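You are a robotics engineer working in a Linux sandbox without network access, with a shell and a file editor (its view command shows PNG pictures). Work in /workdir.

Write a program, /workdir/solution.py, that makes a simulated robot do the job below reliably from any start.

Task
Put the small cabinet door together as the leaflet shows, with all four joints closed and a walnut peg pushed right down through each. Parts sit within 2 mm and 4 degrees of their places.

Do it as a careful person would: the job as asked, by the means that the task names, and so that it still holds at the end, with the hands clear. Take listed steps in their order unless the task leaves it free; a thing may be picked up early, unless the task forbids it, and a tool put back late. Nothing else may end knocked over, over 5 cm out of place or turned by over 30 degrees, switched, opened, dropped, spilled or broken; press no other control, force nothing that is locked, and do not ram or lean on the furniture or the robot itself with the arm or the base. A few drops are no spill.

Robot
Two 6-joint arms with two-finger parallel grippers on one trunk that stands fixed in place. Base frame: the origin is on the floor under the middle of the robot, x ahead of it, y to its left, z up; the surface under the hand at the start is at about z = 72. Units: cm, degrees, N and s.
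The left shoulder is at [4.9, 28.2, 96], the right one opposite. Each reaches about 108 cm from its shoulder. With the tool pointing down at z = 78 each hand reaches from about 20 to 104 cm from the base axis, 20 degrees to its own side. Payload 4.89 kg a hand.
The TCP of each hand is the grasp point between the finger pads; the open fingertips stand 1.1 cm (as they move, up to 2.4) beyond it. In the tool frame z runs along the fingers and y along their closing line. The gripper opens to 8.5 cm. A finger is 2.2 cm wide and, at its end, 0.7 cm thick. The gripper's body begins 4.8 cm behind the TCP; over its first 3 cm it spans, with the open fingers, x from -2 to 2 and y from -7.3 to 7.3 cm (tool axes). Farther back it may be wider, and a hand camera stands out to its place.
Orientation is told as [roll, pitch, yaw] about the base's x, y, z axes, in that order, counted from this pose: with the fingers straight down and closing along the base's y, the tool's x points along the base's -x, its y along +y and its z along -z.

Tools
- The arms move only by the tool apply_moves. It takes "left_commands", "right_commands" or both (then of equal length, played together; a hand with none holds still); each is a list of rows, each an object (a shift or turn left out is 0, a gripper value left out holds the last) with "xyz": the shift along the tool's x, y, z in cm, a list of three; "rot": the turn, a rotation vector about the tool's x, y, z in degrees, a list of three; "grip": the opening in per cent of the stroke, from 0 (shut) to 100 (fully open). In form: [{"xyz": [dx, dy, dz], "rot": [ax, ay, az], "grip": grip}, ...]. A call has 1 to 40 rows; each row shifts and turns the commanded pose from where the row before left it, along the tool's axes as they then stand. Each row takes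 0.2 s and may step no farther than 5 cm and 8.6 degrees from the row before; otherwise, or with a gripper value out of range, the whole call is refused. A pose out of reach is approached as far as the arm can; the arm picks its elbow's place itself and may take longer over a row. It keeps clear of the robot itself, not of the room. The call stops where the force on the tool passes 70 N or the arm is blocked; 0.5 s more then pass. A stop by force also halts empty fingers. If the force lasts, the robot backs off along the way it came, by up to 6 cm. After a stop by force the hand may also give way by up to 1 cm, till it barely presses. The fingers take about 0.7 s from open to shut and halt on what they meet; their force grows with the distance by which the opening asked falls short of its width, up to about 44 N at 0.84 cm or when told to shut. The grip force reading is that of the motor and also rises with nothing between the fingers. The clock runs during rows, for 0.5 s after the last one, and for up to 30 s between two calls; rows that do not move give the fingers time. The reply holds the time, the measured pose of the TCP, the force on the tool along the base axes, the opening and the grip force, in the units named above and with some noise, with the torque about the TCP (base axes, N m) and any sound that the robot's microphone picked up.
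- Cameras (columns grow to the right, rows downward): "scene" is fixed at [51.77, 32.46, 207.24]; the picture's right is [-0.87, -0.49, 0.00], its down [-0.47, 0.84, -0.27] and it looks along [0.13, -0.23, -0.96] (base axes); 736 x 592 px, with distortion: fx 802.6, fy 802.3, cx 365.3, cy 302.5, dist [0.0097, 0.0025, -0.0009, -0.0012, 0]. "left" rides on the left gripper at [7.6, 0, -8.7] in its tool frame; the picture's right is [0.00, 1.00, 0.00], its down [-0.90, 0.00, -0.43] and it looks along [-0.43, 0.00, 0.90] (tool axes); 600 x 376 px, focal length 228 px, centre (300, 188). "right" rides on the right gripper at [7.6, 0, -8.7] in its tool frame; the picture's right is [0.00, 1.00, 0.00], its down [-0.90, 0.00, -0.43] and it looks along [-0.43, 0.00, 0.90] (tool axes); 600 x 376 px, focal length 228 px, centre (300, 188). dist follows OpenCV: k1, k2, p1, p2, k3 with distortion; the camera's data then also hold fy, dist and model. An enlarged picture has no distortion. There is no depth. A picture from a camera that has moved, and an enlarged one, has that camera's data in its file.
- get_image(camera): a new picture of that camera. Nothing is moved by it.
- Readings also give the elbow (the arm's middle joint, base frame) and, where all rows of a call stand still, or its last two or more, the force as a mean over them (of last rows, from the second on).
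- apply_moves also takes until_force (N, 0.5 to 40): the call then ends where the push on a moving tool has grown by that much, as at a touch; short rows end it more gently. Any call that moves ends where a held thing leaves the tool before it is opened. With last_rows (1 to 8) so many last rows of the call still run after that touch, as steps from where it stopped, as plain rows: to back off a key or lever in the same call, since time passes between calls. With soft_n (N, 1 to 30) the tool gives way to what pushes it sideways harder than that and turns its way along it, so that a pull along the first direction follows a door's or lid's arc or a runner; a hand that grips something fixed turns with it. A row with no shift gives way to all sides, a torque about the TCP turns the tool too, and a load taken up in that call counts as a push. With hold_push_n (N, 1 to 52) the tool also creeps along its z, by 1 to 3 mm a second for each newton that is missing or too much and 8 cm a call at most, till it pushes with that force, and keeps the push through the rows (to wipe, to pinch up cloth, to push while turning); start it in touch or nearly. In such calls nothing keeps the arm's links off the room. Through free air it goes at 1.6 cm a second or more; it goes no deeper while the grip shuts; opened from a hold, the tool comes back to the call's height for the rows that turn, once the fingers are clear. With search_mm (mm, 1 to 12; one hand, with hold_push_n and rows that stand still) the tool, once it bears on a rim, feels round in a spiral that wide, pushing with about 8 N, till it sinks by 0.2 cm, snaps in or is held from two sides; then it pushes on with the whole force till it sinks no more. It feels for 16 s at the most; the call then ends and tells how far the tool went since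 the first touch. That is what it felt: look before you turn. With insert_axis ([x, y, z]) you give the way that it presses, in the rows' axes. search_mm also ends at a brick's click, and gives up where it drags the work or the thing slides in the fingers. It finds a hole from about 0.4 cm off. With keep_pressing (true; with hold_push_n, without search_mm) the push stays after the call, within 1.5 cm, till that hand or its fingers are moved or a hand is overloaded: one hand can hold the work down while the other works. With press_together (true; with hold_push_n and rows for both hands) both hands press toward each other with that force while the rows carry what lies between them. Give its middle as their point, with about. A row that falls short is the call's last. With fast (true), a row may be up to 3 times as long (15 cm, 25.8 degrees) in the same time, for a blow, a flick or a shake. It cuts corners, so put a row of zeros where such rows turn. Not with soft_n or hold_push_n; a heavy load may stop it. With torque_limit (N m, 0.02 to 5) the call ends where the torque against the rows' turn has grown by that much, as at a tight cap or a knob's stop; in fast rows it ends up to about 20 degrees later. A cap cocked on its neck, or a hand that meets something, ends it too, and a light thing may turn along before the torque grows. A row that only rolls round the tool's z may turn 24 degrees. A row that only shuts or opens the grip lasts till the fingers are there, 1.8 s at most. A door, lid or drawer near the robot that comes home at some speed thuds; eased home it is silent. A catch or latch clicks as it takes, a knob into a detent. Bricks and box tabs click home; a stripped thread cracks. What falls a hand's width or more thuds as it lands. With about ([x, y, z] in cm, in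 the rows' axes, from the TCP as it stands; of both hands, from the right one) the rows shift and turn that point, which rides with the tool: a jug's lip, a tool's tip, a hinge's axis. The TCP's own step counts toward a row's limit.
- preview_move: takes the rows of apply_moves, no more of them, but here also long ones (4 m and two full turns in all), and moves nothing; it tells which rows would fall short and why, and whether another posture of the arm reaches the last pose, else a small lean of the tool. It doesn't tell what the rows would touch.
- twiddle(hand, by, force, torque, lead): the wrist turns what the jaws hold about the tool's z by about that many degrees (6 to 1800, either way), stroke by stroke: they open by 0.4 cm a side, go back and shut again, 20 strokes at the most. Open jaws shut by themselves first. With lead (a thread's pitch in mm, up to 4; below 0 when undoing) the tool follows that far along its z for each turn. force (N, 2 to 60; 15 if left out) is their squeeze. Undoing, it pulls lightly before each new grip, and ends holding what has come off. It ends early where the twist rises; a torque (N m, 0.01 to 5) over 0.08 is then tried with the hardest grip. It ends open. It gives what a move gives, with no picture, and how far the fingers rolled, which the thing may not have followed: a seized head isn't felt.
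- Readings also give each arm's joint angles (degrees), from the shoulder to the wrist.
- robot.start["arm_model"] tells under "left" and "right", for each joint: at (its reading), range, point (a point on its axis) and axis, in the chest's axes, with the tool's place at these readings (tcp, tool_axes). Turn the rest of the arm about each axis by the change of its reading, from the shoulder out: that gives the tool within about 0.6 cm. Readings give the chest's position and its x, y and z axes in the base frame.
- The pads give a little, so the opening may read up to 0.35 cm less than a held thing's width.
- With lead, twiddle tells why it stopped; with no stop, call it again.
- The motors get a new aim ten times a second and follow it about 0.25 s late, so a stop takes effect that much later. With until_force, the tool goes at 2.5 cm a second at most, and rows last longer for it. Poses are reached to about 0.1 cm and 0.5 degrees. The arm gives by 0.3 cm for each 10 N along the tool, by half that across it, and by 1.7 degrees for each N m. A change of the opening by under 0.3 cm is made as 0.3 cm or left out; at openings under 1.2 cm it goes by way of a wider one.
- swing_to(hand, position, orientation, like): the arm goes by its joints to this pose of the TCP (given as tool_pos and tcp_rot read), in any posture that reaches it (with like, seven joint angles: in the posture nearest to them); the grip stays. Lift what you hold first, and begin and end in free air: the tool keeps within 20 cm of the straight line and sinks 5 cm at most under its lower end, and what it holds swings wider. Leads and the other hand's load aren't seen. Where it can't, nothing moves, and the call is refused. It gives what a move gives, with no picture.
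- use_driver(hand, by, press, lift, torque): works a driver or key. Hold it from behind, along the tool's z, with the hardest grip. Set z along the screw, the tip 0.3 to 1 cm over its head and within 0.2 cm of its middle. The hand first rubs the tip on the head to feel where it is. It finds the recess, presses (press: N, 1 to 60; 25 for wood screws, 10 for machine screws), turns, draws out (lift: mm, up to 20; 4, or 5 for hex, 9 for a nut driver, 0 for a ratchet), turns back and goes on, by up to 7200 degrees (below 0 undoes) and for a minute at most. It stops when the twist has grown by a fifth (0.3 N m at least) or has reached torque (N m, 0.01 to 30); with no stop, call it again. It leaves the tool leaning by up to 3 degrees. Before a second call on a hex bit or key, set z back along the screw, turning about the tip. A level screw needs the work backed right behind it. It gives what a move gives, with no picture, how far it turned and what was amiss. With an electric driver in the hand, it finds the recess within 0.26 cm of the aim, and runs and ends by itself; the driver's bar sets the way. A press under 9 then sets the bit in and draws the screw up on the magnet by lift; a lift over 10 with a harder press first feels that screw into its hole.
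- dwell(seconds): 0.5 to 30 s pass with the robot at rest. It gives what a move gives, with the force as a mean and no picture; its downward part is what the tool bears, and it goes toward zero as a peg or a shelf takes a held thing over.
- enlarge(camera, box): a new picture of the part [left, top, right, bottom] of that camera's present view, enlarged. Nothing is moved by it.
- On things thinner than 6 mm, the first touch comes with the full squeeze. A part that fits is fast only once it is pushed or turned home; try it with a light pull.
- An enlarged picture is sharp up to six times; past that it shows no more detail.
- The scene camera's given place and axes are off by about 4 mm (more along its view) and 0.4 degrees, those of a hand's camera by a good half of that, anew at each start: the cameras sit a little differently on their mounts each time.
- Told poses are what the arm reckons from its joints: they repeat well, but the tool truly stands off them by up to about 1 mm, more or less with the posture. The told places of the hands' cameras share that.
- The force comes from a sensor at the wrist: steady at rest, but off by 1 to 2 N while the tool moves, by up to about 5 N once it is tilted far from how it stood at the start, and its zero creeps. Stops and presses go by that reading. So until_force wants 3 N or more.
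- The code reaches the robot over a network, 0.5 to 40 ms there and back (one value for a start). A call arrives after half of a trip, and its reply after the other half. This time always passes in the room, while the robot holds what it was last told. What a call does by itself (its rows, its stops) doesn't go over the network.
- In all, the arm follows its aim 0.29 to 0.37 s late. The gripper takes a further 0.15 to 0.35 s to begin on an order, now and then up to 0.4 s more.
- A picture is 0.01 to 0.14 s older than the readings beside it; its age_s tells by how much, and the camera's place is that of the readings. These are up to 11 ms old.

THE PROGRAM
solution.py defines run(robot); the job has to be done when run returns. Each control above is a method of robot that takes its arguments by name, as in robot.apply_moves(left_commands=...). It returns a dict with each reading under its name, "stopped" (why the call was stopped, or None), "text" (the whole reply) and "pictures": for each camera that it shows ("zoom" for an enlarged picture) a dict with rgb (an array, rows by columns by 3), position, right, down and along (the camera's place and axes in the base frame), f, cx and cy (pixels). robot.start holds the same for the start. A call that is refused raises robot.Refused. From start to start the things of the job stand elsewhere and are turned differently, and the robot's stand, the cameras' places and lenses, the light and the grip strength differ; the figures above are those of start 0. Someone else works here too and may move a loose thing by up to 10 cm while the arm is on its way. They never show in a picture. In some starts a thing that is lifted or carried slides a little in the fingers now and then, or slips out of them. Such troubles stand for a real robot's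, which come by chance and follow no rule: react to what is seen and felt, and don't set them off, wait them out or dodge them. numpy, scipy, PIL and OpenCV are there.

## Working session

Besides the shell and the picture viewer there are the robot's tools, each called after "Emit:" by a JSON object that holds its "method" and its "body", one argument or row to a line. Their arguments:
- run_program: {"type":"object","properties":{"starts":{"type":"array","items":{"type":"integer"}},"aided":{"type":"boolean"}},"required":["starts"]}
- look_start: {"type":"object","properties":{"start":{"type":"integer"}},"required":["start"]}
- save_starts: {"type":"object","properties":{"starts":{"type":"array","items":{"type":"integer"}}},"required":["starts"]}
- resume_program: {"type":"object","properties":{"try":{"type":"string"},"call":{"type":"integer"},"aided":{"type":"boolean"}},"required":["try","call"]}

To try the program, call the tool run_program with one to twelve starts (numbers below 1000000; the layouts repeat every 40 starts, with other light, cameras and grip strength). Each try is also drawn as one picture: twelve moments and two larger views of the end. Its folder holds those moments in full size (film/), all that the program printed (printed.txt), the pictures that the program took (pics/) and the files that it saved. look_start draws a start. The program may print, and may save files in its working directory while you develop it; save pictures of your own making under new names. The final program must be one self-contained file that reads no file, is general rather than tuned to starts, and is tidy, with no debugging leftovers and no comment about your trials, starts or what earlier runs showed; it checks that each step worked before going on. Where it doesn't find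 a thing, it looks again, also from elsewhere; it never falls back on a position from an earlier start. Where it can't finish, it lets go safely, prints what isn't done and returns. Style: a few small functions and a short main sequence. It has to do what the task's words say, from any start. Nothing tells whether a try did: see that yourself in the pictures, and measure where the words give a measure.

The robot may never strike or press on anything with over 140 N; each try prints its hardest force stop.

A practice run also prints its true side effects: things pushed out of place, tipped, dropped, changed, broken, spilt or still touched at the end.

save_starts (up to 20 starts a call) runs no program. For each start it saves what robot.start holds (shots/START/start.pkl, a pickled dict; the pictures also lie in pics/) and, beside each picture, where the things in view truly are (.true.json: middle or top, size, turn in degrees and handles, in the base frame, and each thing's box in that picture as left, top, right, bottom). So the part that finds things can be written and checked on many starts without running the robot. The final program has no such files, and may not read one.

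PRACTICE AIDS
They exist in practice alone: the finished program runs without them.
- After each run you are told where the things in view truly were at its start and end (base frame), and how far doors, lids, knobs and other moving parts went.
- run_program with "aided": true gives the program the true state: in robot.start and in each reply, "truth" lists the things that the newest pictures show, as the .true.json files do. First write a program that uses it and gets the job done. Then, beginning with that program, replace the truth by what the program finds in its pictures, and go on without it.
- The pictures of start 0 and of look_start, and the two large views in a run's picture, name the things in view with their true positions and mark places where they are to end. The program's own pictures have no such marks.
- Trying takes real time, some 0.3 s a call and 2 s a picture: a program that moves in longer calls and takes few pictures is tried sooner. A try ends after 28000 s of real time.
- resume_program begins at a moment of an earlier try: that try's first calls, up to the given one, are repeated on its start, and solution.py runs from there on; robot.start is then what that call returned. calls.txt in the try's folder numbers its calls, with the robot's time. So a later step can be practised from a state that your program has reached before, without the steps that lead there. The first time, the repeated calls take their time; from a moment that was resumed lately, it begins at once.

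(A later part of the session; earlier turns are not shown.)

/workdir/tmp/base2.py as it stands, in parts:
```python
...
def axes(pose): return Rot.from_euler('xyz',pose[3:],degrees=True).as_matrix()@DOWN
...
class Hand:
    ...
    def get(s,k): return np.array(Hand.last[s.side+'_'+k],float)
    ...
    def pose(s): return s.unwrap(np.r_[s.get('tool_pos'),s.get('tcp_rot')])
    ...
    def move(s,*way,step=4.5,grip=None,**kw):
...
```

View /workdir/tmp/a.png

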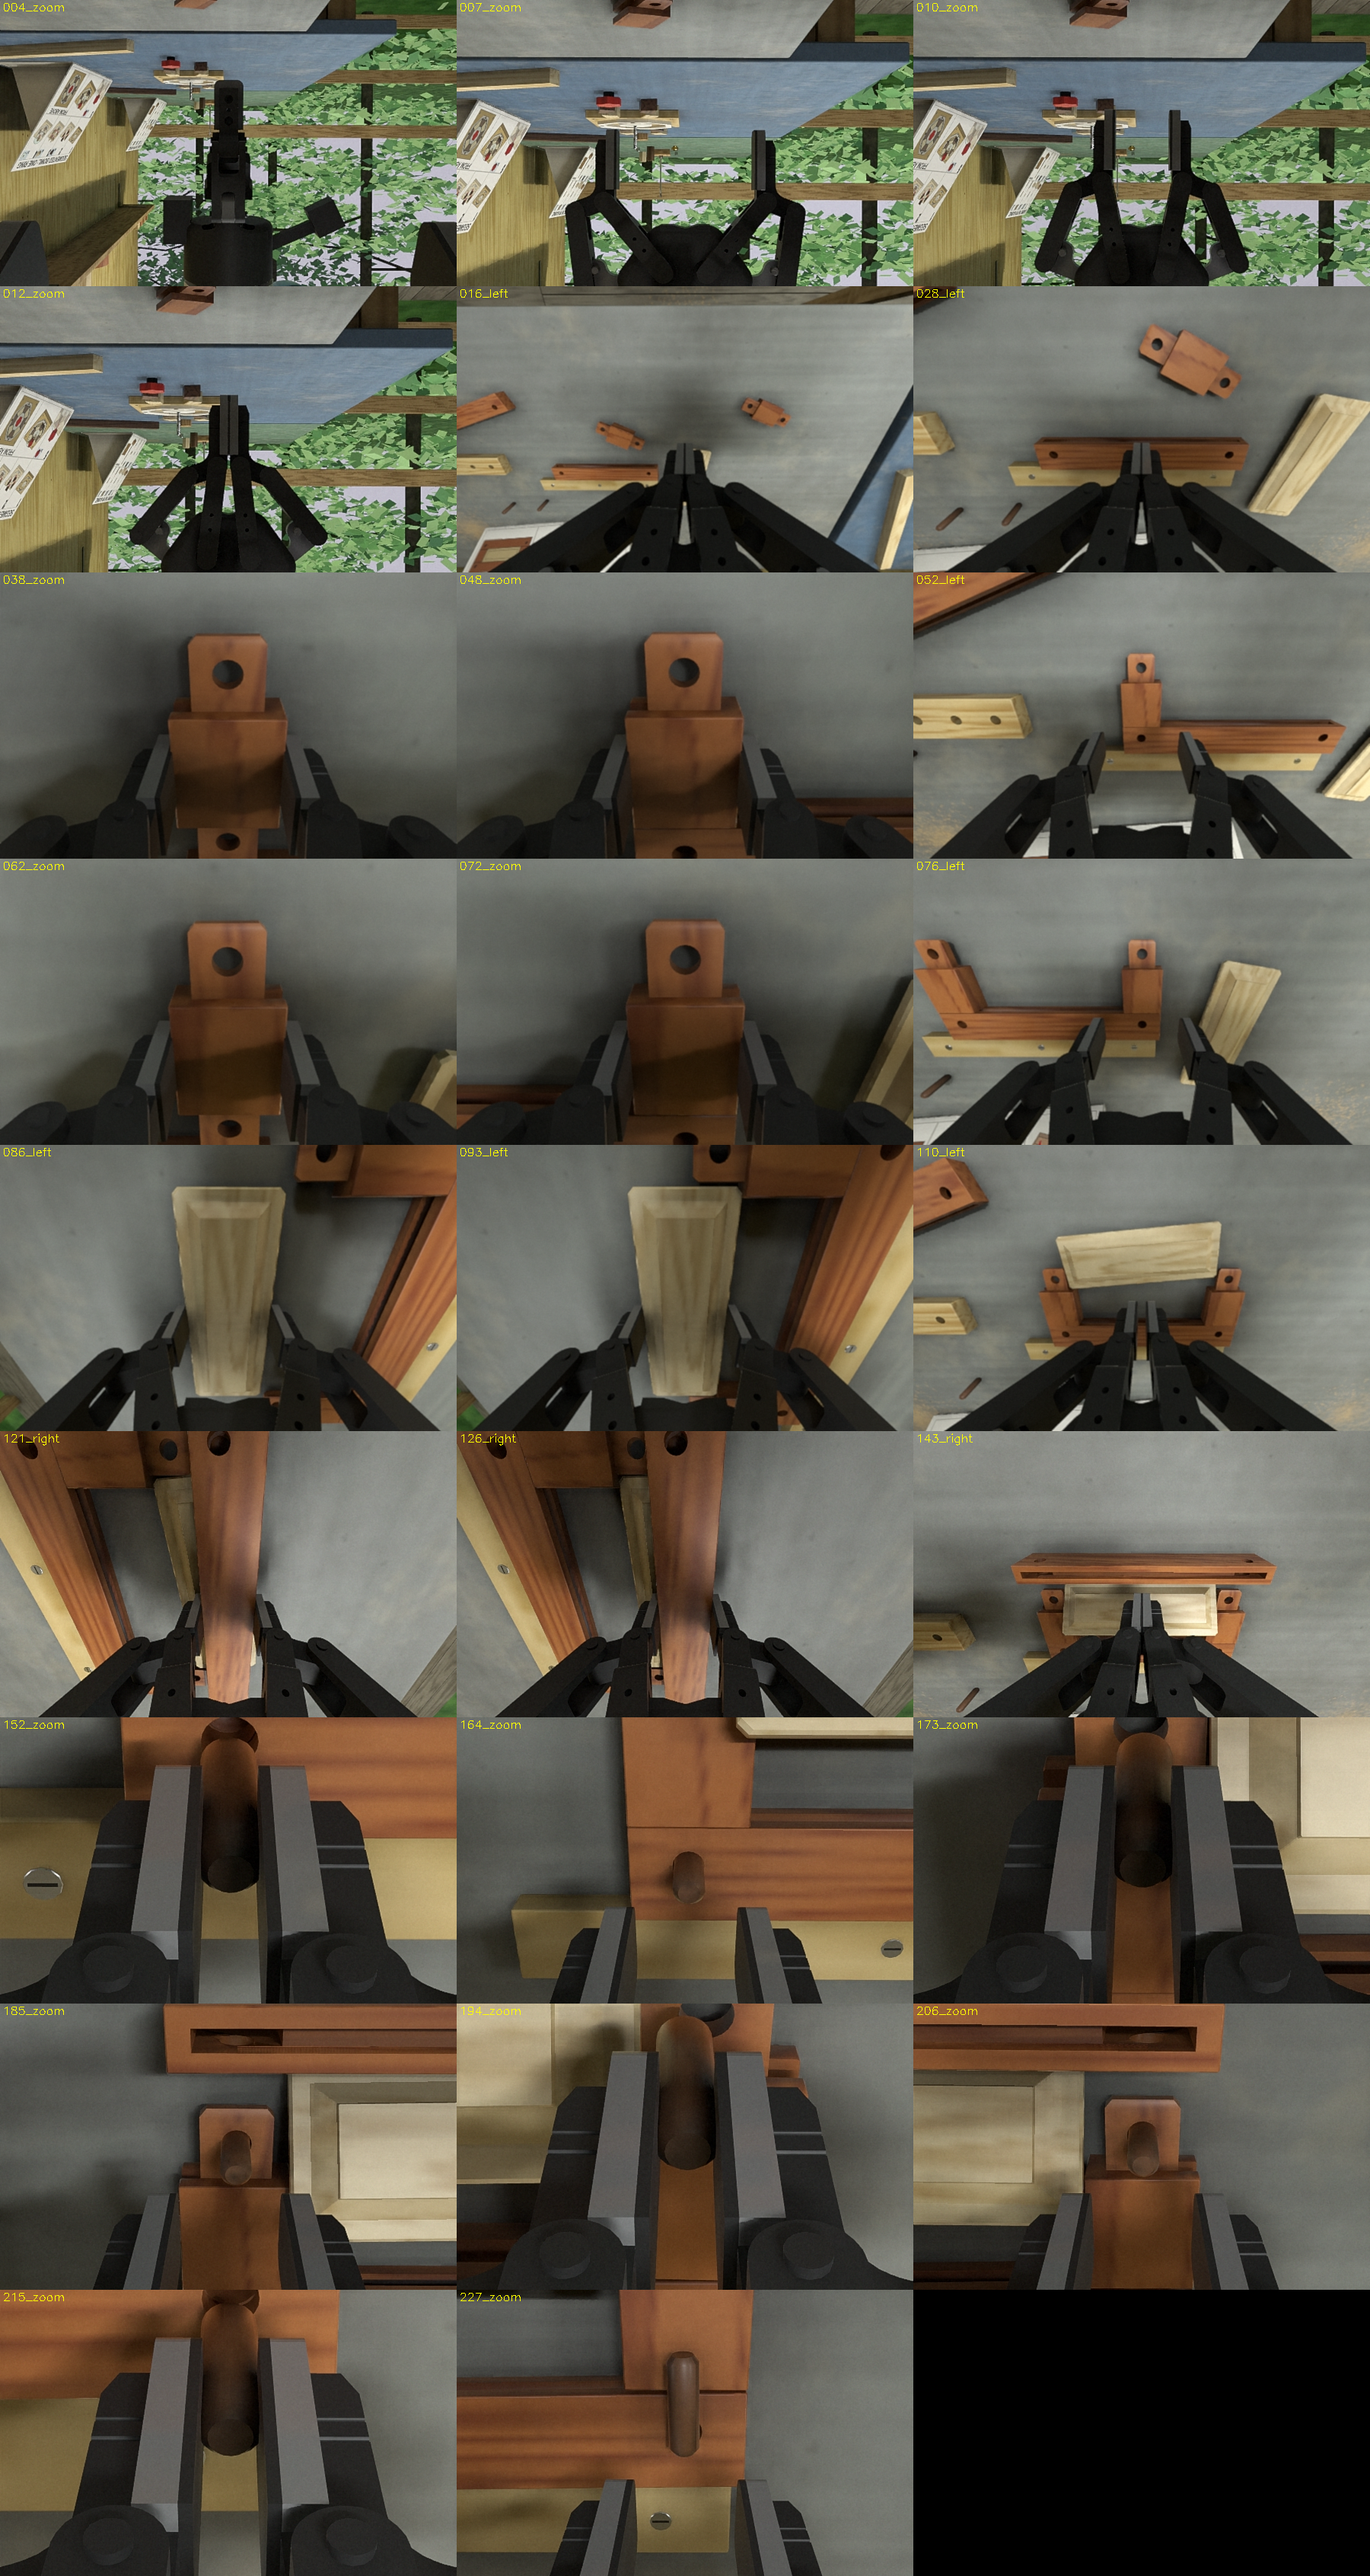

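```bash
cd /workdir; cat tmp/base2.py > solution.py; cat >> solution.py <<'E'
CAMP=np.array([7.6,0,-8.7]); CAMR=np.array([[0,1,0],[-.9026,0,-.4305],[-.4305,0,.9026]])
def stretch(H,pose):
    A=axes(pose);z=A[:,2];W=pose[:3]-24.2*z-np.r_[H.base,96]
    az=np.arctan2(W[1],W[0])+np.sign(H.base[1])*np.arcsin(13.4/np.hypot(*W[:2]))
    n=np.array([-np.sin(az),np.cos(az),0]);a=np.cross(z,n);a/=np.linalg.norm(a)
    return np.sqrt(np.sum((W-10*a)**2)-13.4**2)
def view(H,target,yaw,pitch,row,dist):
    A=axes(np.array([0,0,0,0,pitch,yaw]));ray=CAMR[2]+CAMR[1]*(row-188)/228.; ray/=np.linalg.norm(ray)
    return np.r_[np.array(target)-A@(ray*dist+CAMP),0,pitch,yaw]
def run(robot):
    R=Hand(robot,'right');L=Hand(robot,'left');D=[];T={}
    def snap(H,tag,box=None):
        r=robot.enlarge(camera=H.side,box=box) if box else robot.get_image(camera=H.side)
        p=dict(list(r['pictures'].values())[0]);p['rgb']=cv2.imencode('.png',p['rgb'])[1]
        for o in r['truth']:T[(o['name'],tuple(o['centre']))]=o
        D.append(dict(tag=tag,side=H.side,pose=H.pose,opening=H.get('opening'),pic=p,truth=r['truth']))
    for H,s in((L,1),(R,-1)): H.move([58,20*s,108,0,0,0]); 
    for H,s in((L,1),(R,-1)):
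        snap(H,'survey',[120,0,480,226]); snap(H,'fingers',[180,150,420,300])
        H.move([78,20*s,106,0,-12,0]); snap(H,'survey',[120,0,480,226]); H.move([44,46*s,105,0,0,0])
    rng=np.random.default_rng(int(robot.start['left_tool_pos'][0]*100))
    things=[o for o in T.values() if 'leaflet' not in o['name']]
    for H in (L,R):
        for o in things:
            if (o['centre'][1]>3)!=(H is L): continue
            for pitch,row in((0,125),(0,190),(-15,190),(-30,200)):
                p=view(H,o['centre'],rng.uniform(-30,30),pitch,row,21)
                if stretch(H,p)<80: break
            H.move(np.r_[min(H.pose[0],78),H.pose[1],max(H.pose[2],86),0,0,H.pose[5]],np.r_[min(p[0],78),p[1],max(p[2],86),0,0,p[5]],p)
            snap(H,('hover',o['name'],o['centre']),[150,row-94,450,row+94])
        H.move(np.r_[min(H.pose[0],78),H.pose[1],90,0,0,0],[44,46*np.sign(H.base[1]),105,0,0,0])
    pickle.dump(D,open('data.pkl','wb'))
E
```

```text
(no output)
```

Emit:
{"method": "run_program", "body": {
  "starts": [0,5,7,10,17,21],
  "aided": true
}}

```text
start 0: the program ran to its end; ended at 44 s after 34 calls; force stops 0; side effects: none; picture: runs/008_start0/film.png
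truly, at the start (base frame, cm): door stile middle [84.4, 4.4, 72.9], turned -139.0 degrees; door rail middle [101.9, 8.5, 72.9], turned -65.0 degrees; door rail middle [71.9, 4.6, 72.9], turned 121.0 degrees; raised panel middle [88.6, 26.5, 72.9], turned -46.0 degrees; door stile middle [47.0, -1.2, 72.9], turned 28.0 degrees; walnut peg middle [69.9, -7.6, 73.6], turned -68.0 degrees; walnut peg middle [68.1, -2.0, 73.6], turned -141.0 degrees; walnut peg middle [58.8, -7.8, 73.6], turned 1.0 degrees; walnut peg middle [62.3, -3.7, 73.6], turned -121.0 degrees; peg block middle [62.2, -17.0, 72.9], turned -135.0 degrees; cabinet door leaflet middle [98.5, -21.1, 85.3], turned -135.0 degrees
truly, at the end (base frame, cm): door stile middle [84.4, 4.4, 72.9], turned -139.0 degrees; door rail middle [101.9, 8.5, 72.9], turned -65.0 degrees; door rail middle [71.9, 4.6, 72.9], turned 121.0 degrees; raised panel middle [88.6, 26.5, 72.9], turned -46.0 degrees; door stile middle [47.0, -1.2, 72.9], turned 28.0 degrees; walnut peg middle [69.9, -7.6, 73.6], turned -68.0 degrees; walnut peg middle [68.1, -2.0, 73.6], turned -141.0 degrees; walnut peg middle [58.8, -7.8, 73.6], turned 1.0 degrees; walnut peg middle [62.3, -3.7, 73.6], turned -121.0 degrees

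start 5: the program ran to its end; ended at 45 s after 34 calls; force stops 0; side effects: none; picture: runs/008_start5/film.png
truly, at the start (base frame, cm): door stile middle [88.7, -17.8, 72.9], turned -101.0 degrees; door rail middle [69.5, -4.2, 72.9], turned -128.0 degrees; door rail middle [62.9, 11.4, 72.9], turned -71.0 degrees; raised panel middle [67.9, 20.6, 72.9], turned 176.0 degrees; door stile middle [64.5, -23.7, 72.9], turned 102.0 degrees; walnut peg middle [77.3, -15.3, 73.6], turned 58.0 degrees; walnut peg middle [74.2, -25.9, 74.4], turned -98.0 degrees; walnut peg middle [80.3, -33.7, 73.6], turned -20.0 degrees; walnut peg middle [73.7, -40.4, 73.6], turned 152.0 degrees; peg block middle [73.9, -27.9, 72.9], turned -98.0 degrees
truly, at the end (base frame, cm): door stile middle [88.7, -17.8, 72.9], turned -101.0 degrees; door rail middle [69.5, -4.2, 72.9], turned -128.0 degrees; door rail middle [62.9, 11.4, 72.9], turned -71.0 degrees; raised panel middle [67.9, 20.6, 72.9], turned 176.0 degrees; door stile middle [64.5, -23.7, 72.9], turned 102.0 degrees; walnut peg middle [77.3, -15.3, 73.6], turned 58.0 degrees; walnut peg middle [74.2, -25.9, 74.4], turned -98.0 degrees; walnut peg middle [80.3, -33.7, 73.6], turned -20.0 degrees; walnut peg middle [73.7, -40.4, 73.6], turned 152.0 degrees

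start 7: the program ran to its end; ended at 43 s after 34 calls; force stops 0; side effects: none; picture: runs/008_start7/film.png
truly, at the start (base frame, cm): door stile middle [69.7, 6.7, 72.9], turned -41.0 degrees; door rail middle [61.5, 24.6, 72.9], turned 88.0 degrees; door rail middle [61.4, 33.8, 72.9], turned 57.0 degrees; raised panel middle [74.4, 30.5, 72.9], turned 79.0 degrees; door stile middle [67.1, -24.5, 72.9], turned -109.0 degrees; walnut peg middle [91.3, -9.1, 73.6], turned -22.0 degrees; walnut peg middle [86.9, -17.2, 73.6], turned -110.0 degrees; walnut peg middle [94.5, -15.0, 73.6], turned 34.0 degrees; walnut peg middle [88.9, -30.9, 73.6], turned -43.0 degrees; peg block middle [81.0, -23.0, 72.9], turned -90.0 degrees
truly, at the end (base frame, cm): door stile middle [69.7, 6.7, 72.9], turned -41.0 degrees; door rail middle [61.5, 24.6, 72.9], turned 88.0 degrees; door rail middle [61.4, 33.8, 72.9], turned 57.0 degrees; raised panel middle [74.4, 30.5, 72.9], turned 79.0 degrees; door stile middle [67.1, -24.5, 72.9], turned -109.0 degrees; walnut peg middle [91.3, -9.1, 73.6], turned -22.0 degrees; walnut peg middle [86.9, -17.2, 73.6], turned -110.0 degrees; walnut peg middle [94.5, -15.0, 73.6], turned 34.0 degrees; walnut peg middle [88.9, -30.9, 73.6], turned -43.0 degrees

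start 10: the program ran to its end; ended at 45 s after 34 calls; force stops 0; side effects: none; picture: runs/008_start10/film.png
truly, at the start (base frame, cm): door stile middle [62.8, 15.5, 72.9], turned 93.0 degrees; door rail middle [78.4, 2.8, 72.9], turned 152.0 degrees; door rail middle [92.5, 1.8, 72.9], turned -11.0 degrees; raised panel middle [80.9, 29.4, 72.9], turned 174.0 degrees; door stile middle [69.4, -15.5, 72.9], turned -148.0 degrees; walnut peg middle [97.2, -26.7, 73.6], turned -120.0 degrees; walnut peg middle [78.5, -31.8, 74.4], turned -77.0 degrees; walnut peg middle [93.5, -27.3, 73.6], turned 122.0 degrees; walnut peg middle [95.5, -36.2, 73.6], turned -86.0 degrees; peg block middle [78.9, -33.7, 72.9], turned -77.0 degrees
truly, at the end (base frame, cm): door stile middle [62.8, 15.5, 72.9], turned 93.0 degrees; door rail middle [78.4, 2.8, 72.9], turned 152.0 degrees; door rail middle [92.5, 1.8, 72.9], turned -11.0 degrees; raised panel middle [80.9, 29.4, 72.9], turned 174.0 degrees; door stile middle [69.4, -15.5, 72.9], turned -148.0 degrees; walnut peg middle [97.2, -26.7, 73.6], turned -120.0 degrees; walnut peg middle [78.5, -31.8, 74.4], turned -77.0 degrees; walnut peg middle [93.5, -27.3, 73.6], turned 122.0 degrees; walnut peg middle [95.5, -36.2, 73.6], turned -86.0 degrees

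start 17: the program ran to its end; ended at 47 s after 34 calls; force stops 0; side effects: none; picture: runs/008_start17/film.png
truly, at the start (base frame, cm): door stile middle [78.9, 20.0, 72.9], turned 50.0 degrees; door rail middle [91.1, 15.9, 72.9], turned -123.0 degrees; door rail middle [71.3, 25.1, 72.9], turned 155.0 degrees; raised panel middle [110.2, 36.8, 72.9], turned 25.0 degrees; door stile middle [53.0, 1.9, 72.9], turned 65.0 degrees; walnut peg middle [80.6, 4.4, 73.6], turned 119.0 degrees; walnut peg middle [85.1, 4.5, 73.6], turned -178.0 degrees; walnut peg middle [77.3, -1.2, 73.6], turned 10.0 degrees; walnut peg middle [75.2, -24.5, 73.6], turned -9.0 degrees; peg block middle [69.3, -9.9, 72.9], turned -135.0 degrees
truly, at the end (base frame, cm): door stile middle [78.9, 20.0, 72.9], turned 50.0 degrees; door rail middle [91.1, 15.9, 72.9], turned -123.0 degrees; door rail middle [71.3, 25.1, 72.9], turned 155.0 degrees; raised panel middle [110.2, 36.8, 72.9], turned 25.0 degrees; door stile middle [53.0, 1.9, 72.9], turned 65.0 degrees; walnut peg middle [80.6, 4.4, 73.6], turned 119.0 degrees; walnut peg middle [85.1, 4.5, 73.6], turned -178.0 degrees; walnut peg middle [77.3, -1.2, 73.6], turned 10.0 degrees; walnut peg middle [75.2, -24.5, 73.6], turned -9.0 degrees

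start 21: the program ran to its end; ended at 43 s after 34 calls; force stops 0; side effects: none; picture: runs/008_start21/film.png
truly, at the start (base frame, cm): door stile middle [63.9, 9.1, 72.9], turned -91.0 degrees; door rail middle [62.3, -10.9, 72.9], turned -133.0 degrees; door rail middle [77.6, 29.8, 72.9], turned 61.0 degrees; raised panel middle [86.3, 18.7, 72.9], turned -14.0 degrees; door stile middle [71.3, -17.4, 72.9], turned -94.0 degrees; walnut peg middle [86.3, -19.4, 73.6], turned 105.0 degrees; walnut peg middle [78.7, -13.1, 73.6], turned -158.0 degrees; walnut peg middle [78.6, -29.3, 74.4], turned -96.0 degrees; walnut peg middle [60.7, -26.1, 73.6], turned -136.0 degrees; peg block middle [78.8, -27.3, 72.9], turned -96.0 degrees
truly, at the end (base frame, cm): door stile middle [63.9, 9.1, 72.9], turned -91.0 degrees; door rail middle [62.3, -10.9, 72.9], turned -133.0 degrees; door rail middle [77.6, 29.8, 72.9], turned 61.0 degrees; raised panel middle [86.3, 18.7, 72.9], turned -14.0 degrees; door stile middle [71.3, -17.4, 72.9], turned -94.0 degrees; walnut peg middle [86.3, -19.4, 73.6], turned 105.0 degrees; walnut peg middle [78.7, -13.1, 73.6], turned -158.0 degrees; walnut peg middle [78.6, -29.3, 74.4], turned -96.0 degrees; walnut peg middle [60.7, -26.1, 73.6], turned -136.0 degrees
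```

```bash
cd /workdir; ls runs/008_start0; cat > tmp/data.py <<'E'
import pickle,glob,cv2,numpy as np
def load(f):
    D=pickle.load(open(f,'rb'))
    for d in D: d['pic']['rgb']=cv2.imdecode(d['pic']['rgb'],1)
    return D
def grid(ims,cols,out='/workdir/tmp/a.png',rgb=True):
    H=max(i.shape[0] for i in ims);W=max(i.shape[1] for i in ims);b=[]
    for i in ims:
        if i.ndim==2:i=np.dstack([i]*3)
        c=np.zeros((H,W,3),np.uint8);c[:i.shape[0],:i.shape[1]]=i[:,:,::-1] if rgb else i;b.append(c)
    while len(b)%cols:b.append(np.zeros_like(b[0]))
    cv2.imwrite(out,np.vstack([np.hstack(b[i:i+cols]) for i in range(0,len(b),cols)]))
E
python3 - <<'E'
import sys; sys.path.insert(0,'/workdir/tmp')
from data import *
ims=[]
for s in (0,5,17):
    D=load(f'/workdir/runs/008_start{s}/data.pkl')
    ims+=[cv2.resize(d['pic']['rgb'],(480,301),interpolation=cv2.INTER_AREA) for d in D if d['tag']=='survey']
D=load(f'/workdir/runs/008_start21/data.pkl')
ims+=[cv2.resize(d['pic']['rgb'],(480,301),interpolation=cv2.INTER_AREA) for d in D if d['tag']!='survey']
grid(ims,4)
E
```

```text
calls.txt
data.pkl
film
film.png
pics
printed.txt
solution.py
```

View /workdir/tmp/a.png

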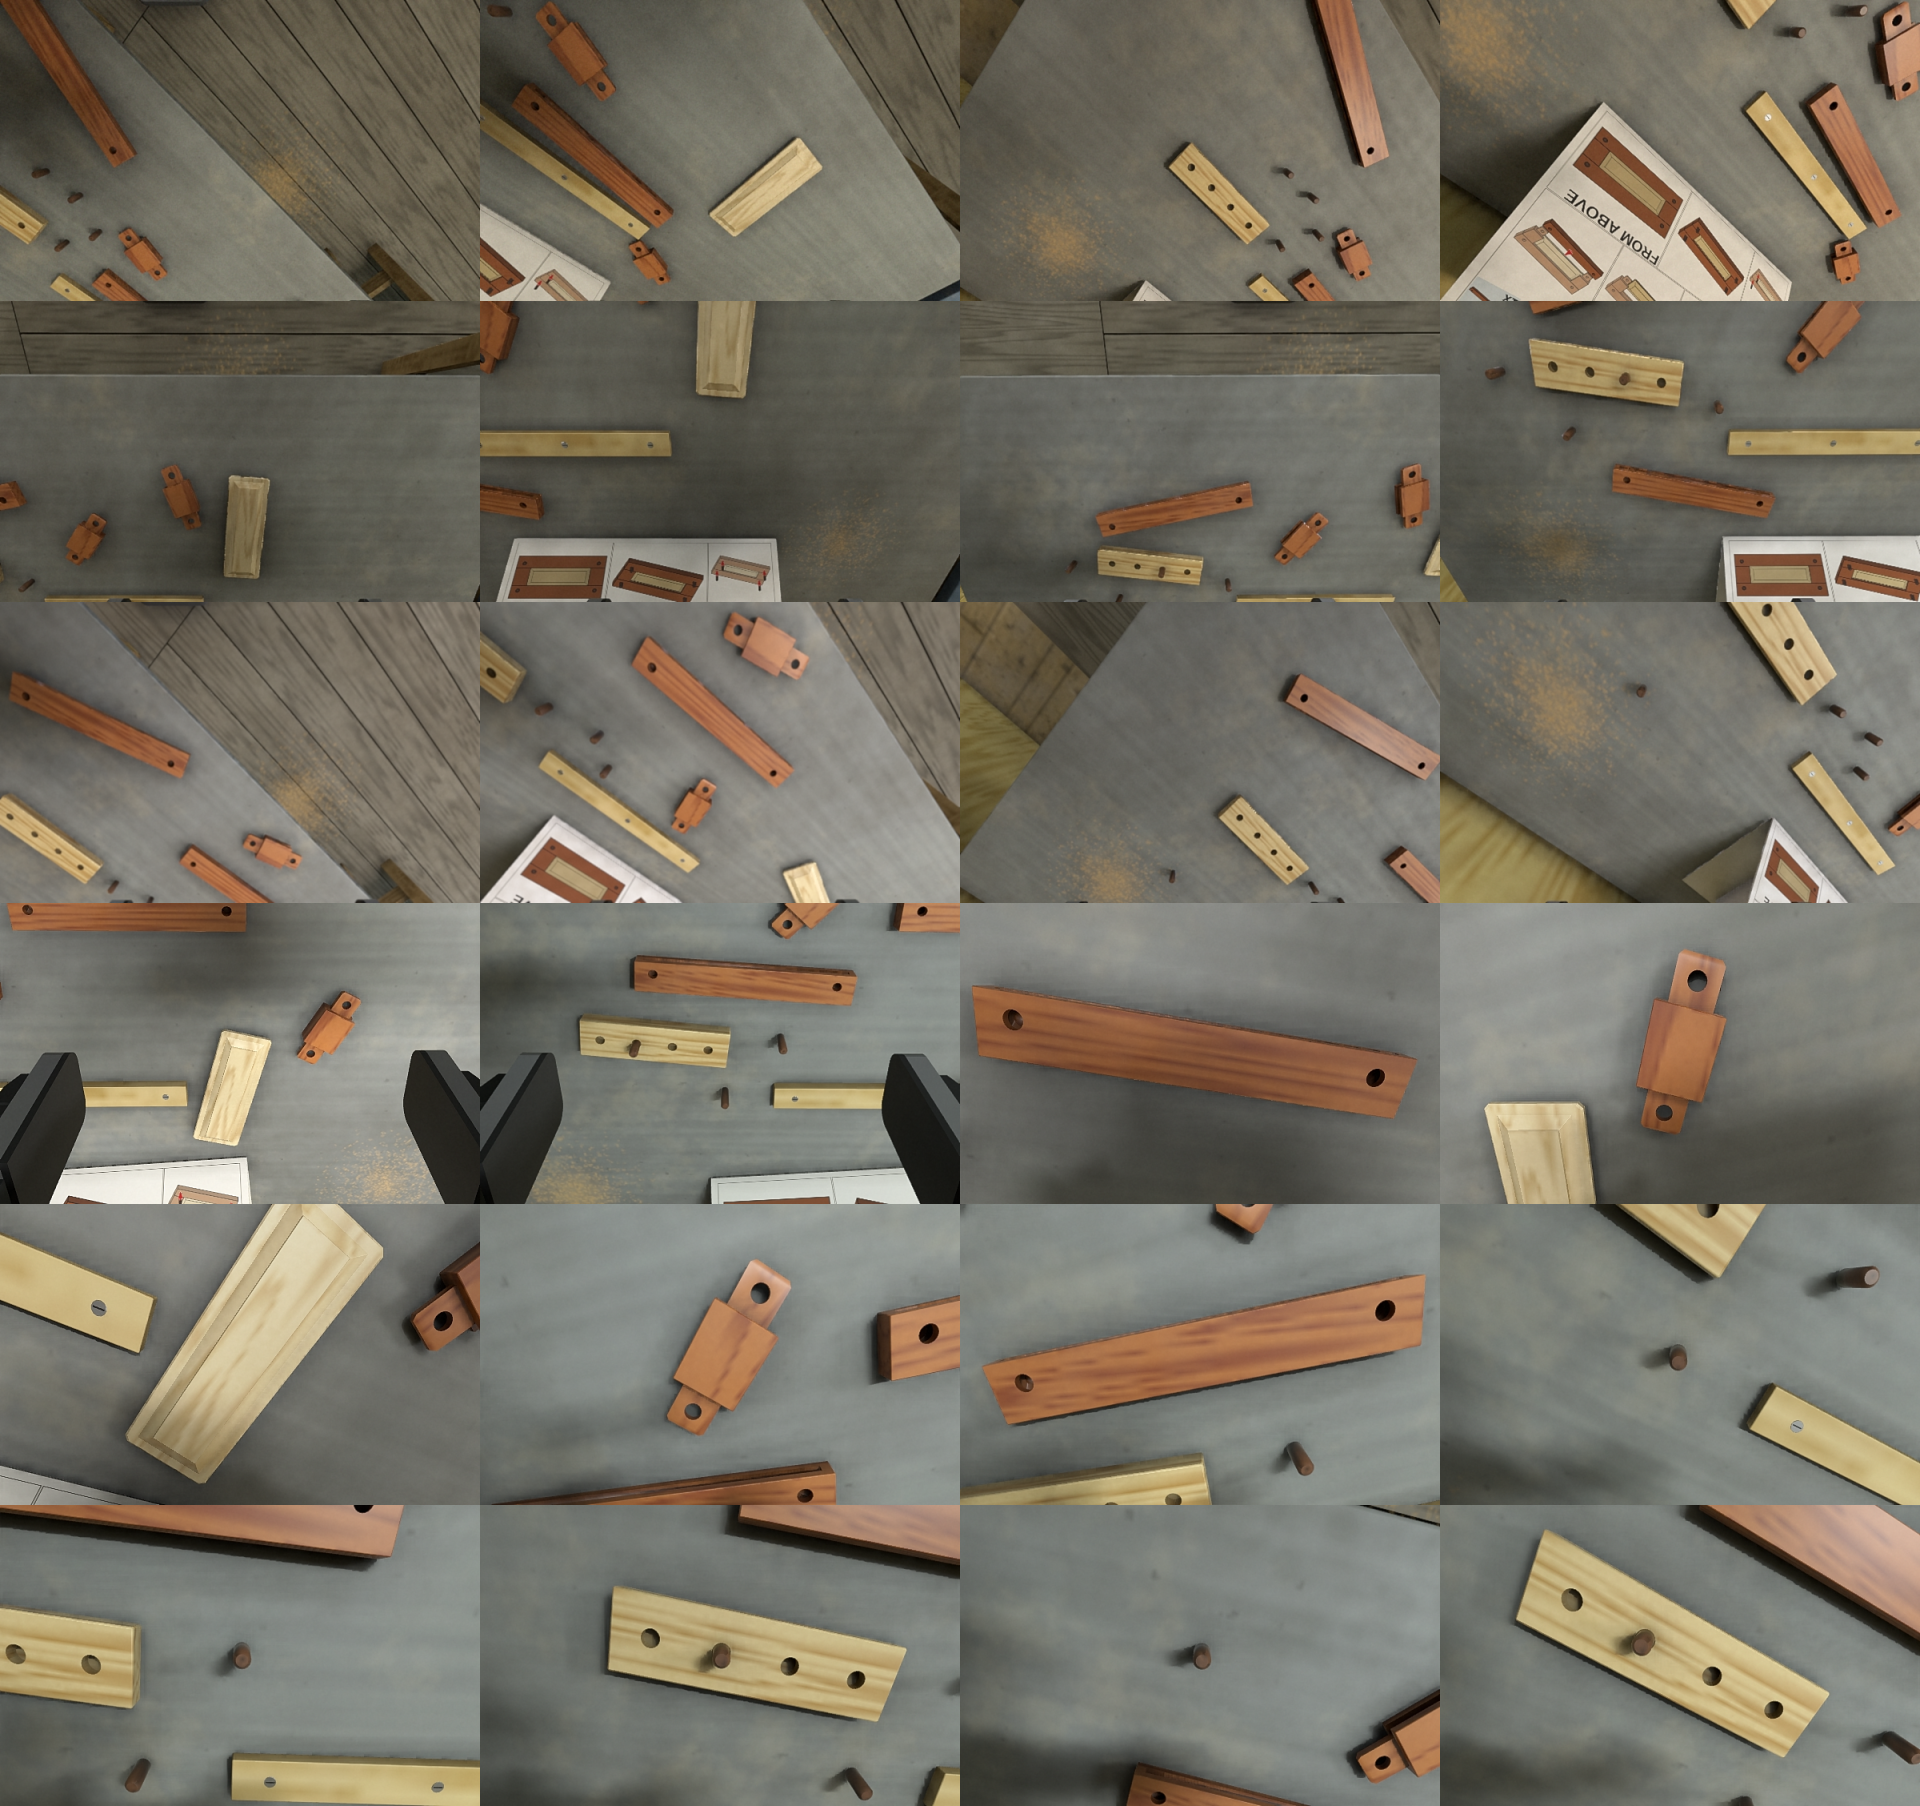

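```bash
cd /workdir; python3 - <<'E'
s=open('solution.py').read()
s=s.replace("H.move([58,20*s,108,0,0,0]); ","H.move([58,17*s,110,0,0,0]); ").replace("H.move([78,20*s,106,0,-12,0]); snap(H,'survey',[120,0,480,226]); H.move([44,46*s,105,0,0,0])","H.move([78,17*s,110,0,-15,0]); snap(H,'survey',[120,0,480,226]); H.move([76,42*s,110,0,-10,0]); snap(H,'survey',[120,0,480,226]); H.move([44,46*s,105,0,0,0])")
s=s.replace("    for H in (L,R):\n        for o in things:","    for H in (L,R):\n        for o in [o for o in things if 'block' not in o['name']]:")
s=s.replace("""row+94])
""","""row+94])
            if 'rail' in o['name'] or 'walnut' in o['name']:
                for k in ((0,180) if 'rail' in o['name'] else (rng.uniform(0,360),)):
                    a=np.radians(o['yaw']+k); p=np.r_[o['centre'][0]-10*np.cos(a)+5,o['centre'][1]-10*np.sin(a),80,0,0,0]
                    if stretch(H,p)<80 and p[0]<90:
                        H.move(p); d=(np.array(o['centre'])-p[:3]-axes(p)@CAMP)@axes(p)@CAMR.T; u,v=d[:2]/d[2]*228+[300,188]
                        u=int(np.clip(u,100,500));v=int(np.clip(v,63,313))
                        snap(H,('side',o['name'],o['centre']),[u-100,v-63,u+100,v+63])
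""")
open('solution.py','w').write(s)
E
```

```text
(no output)
```

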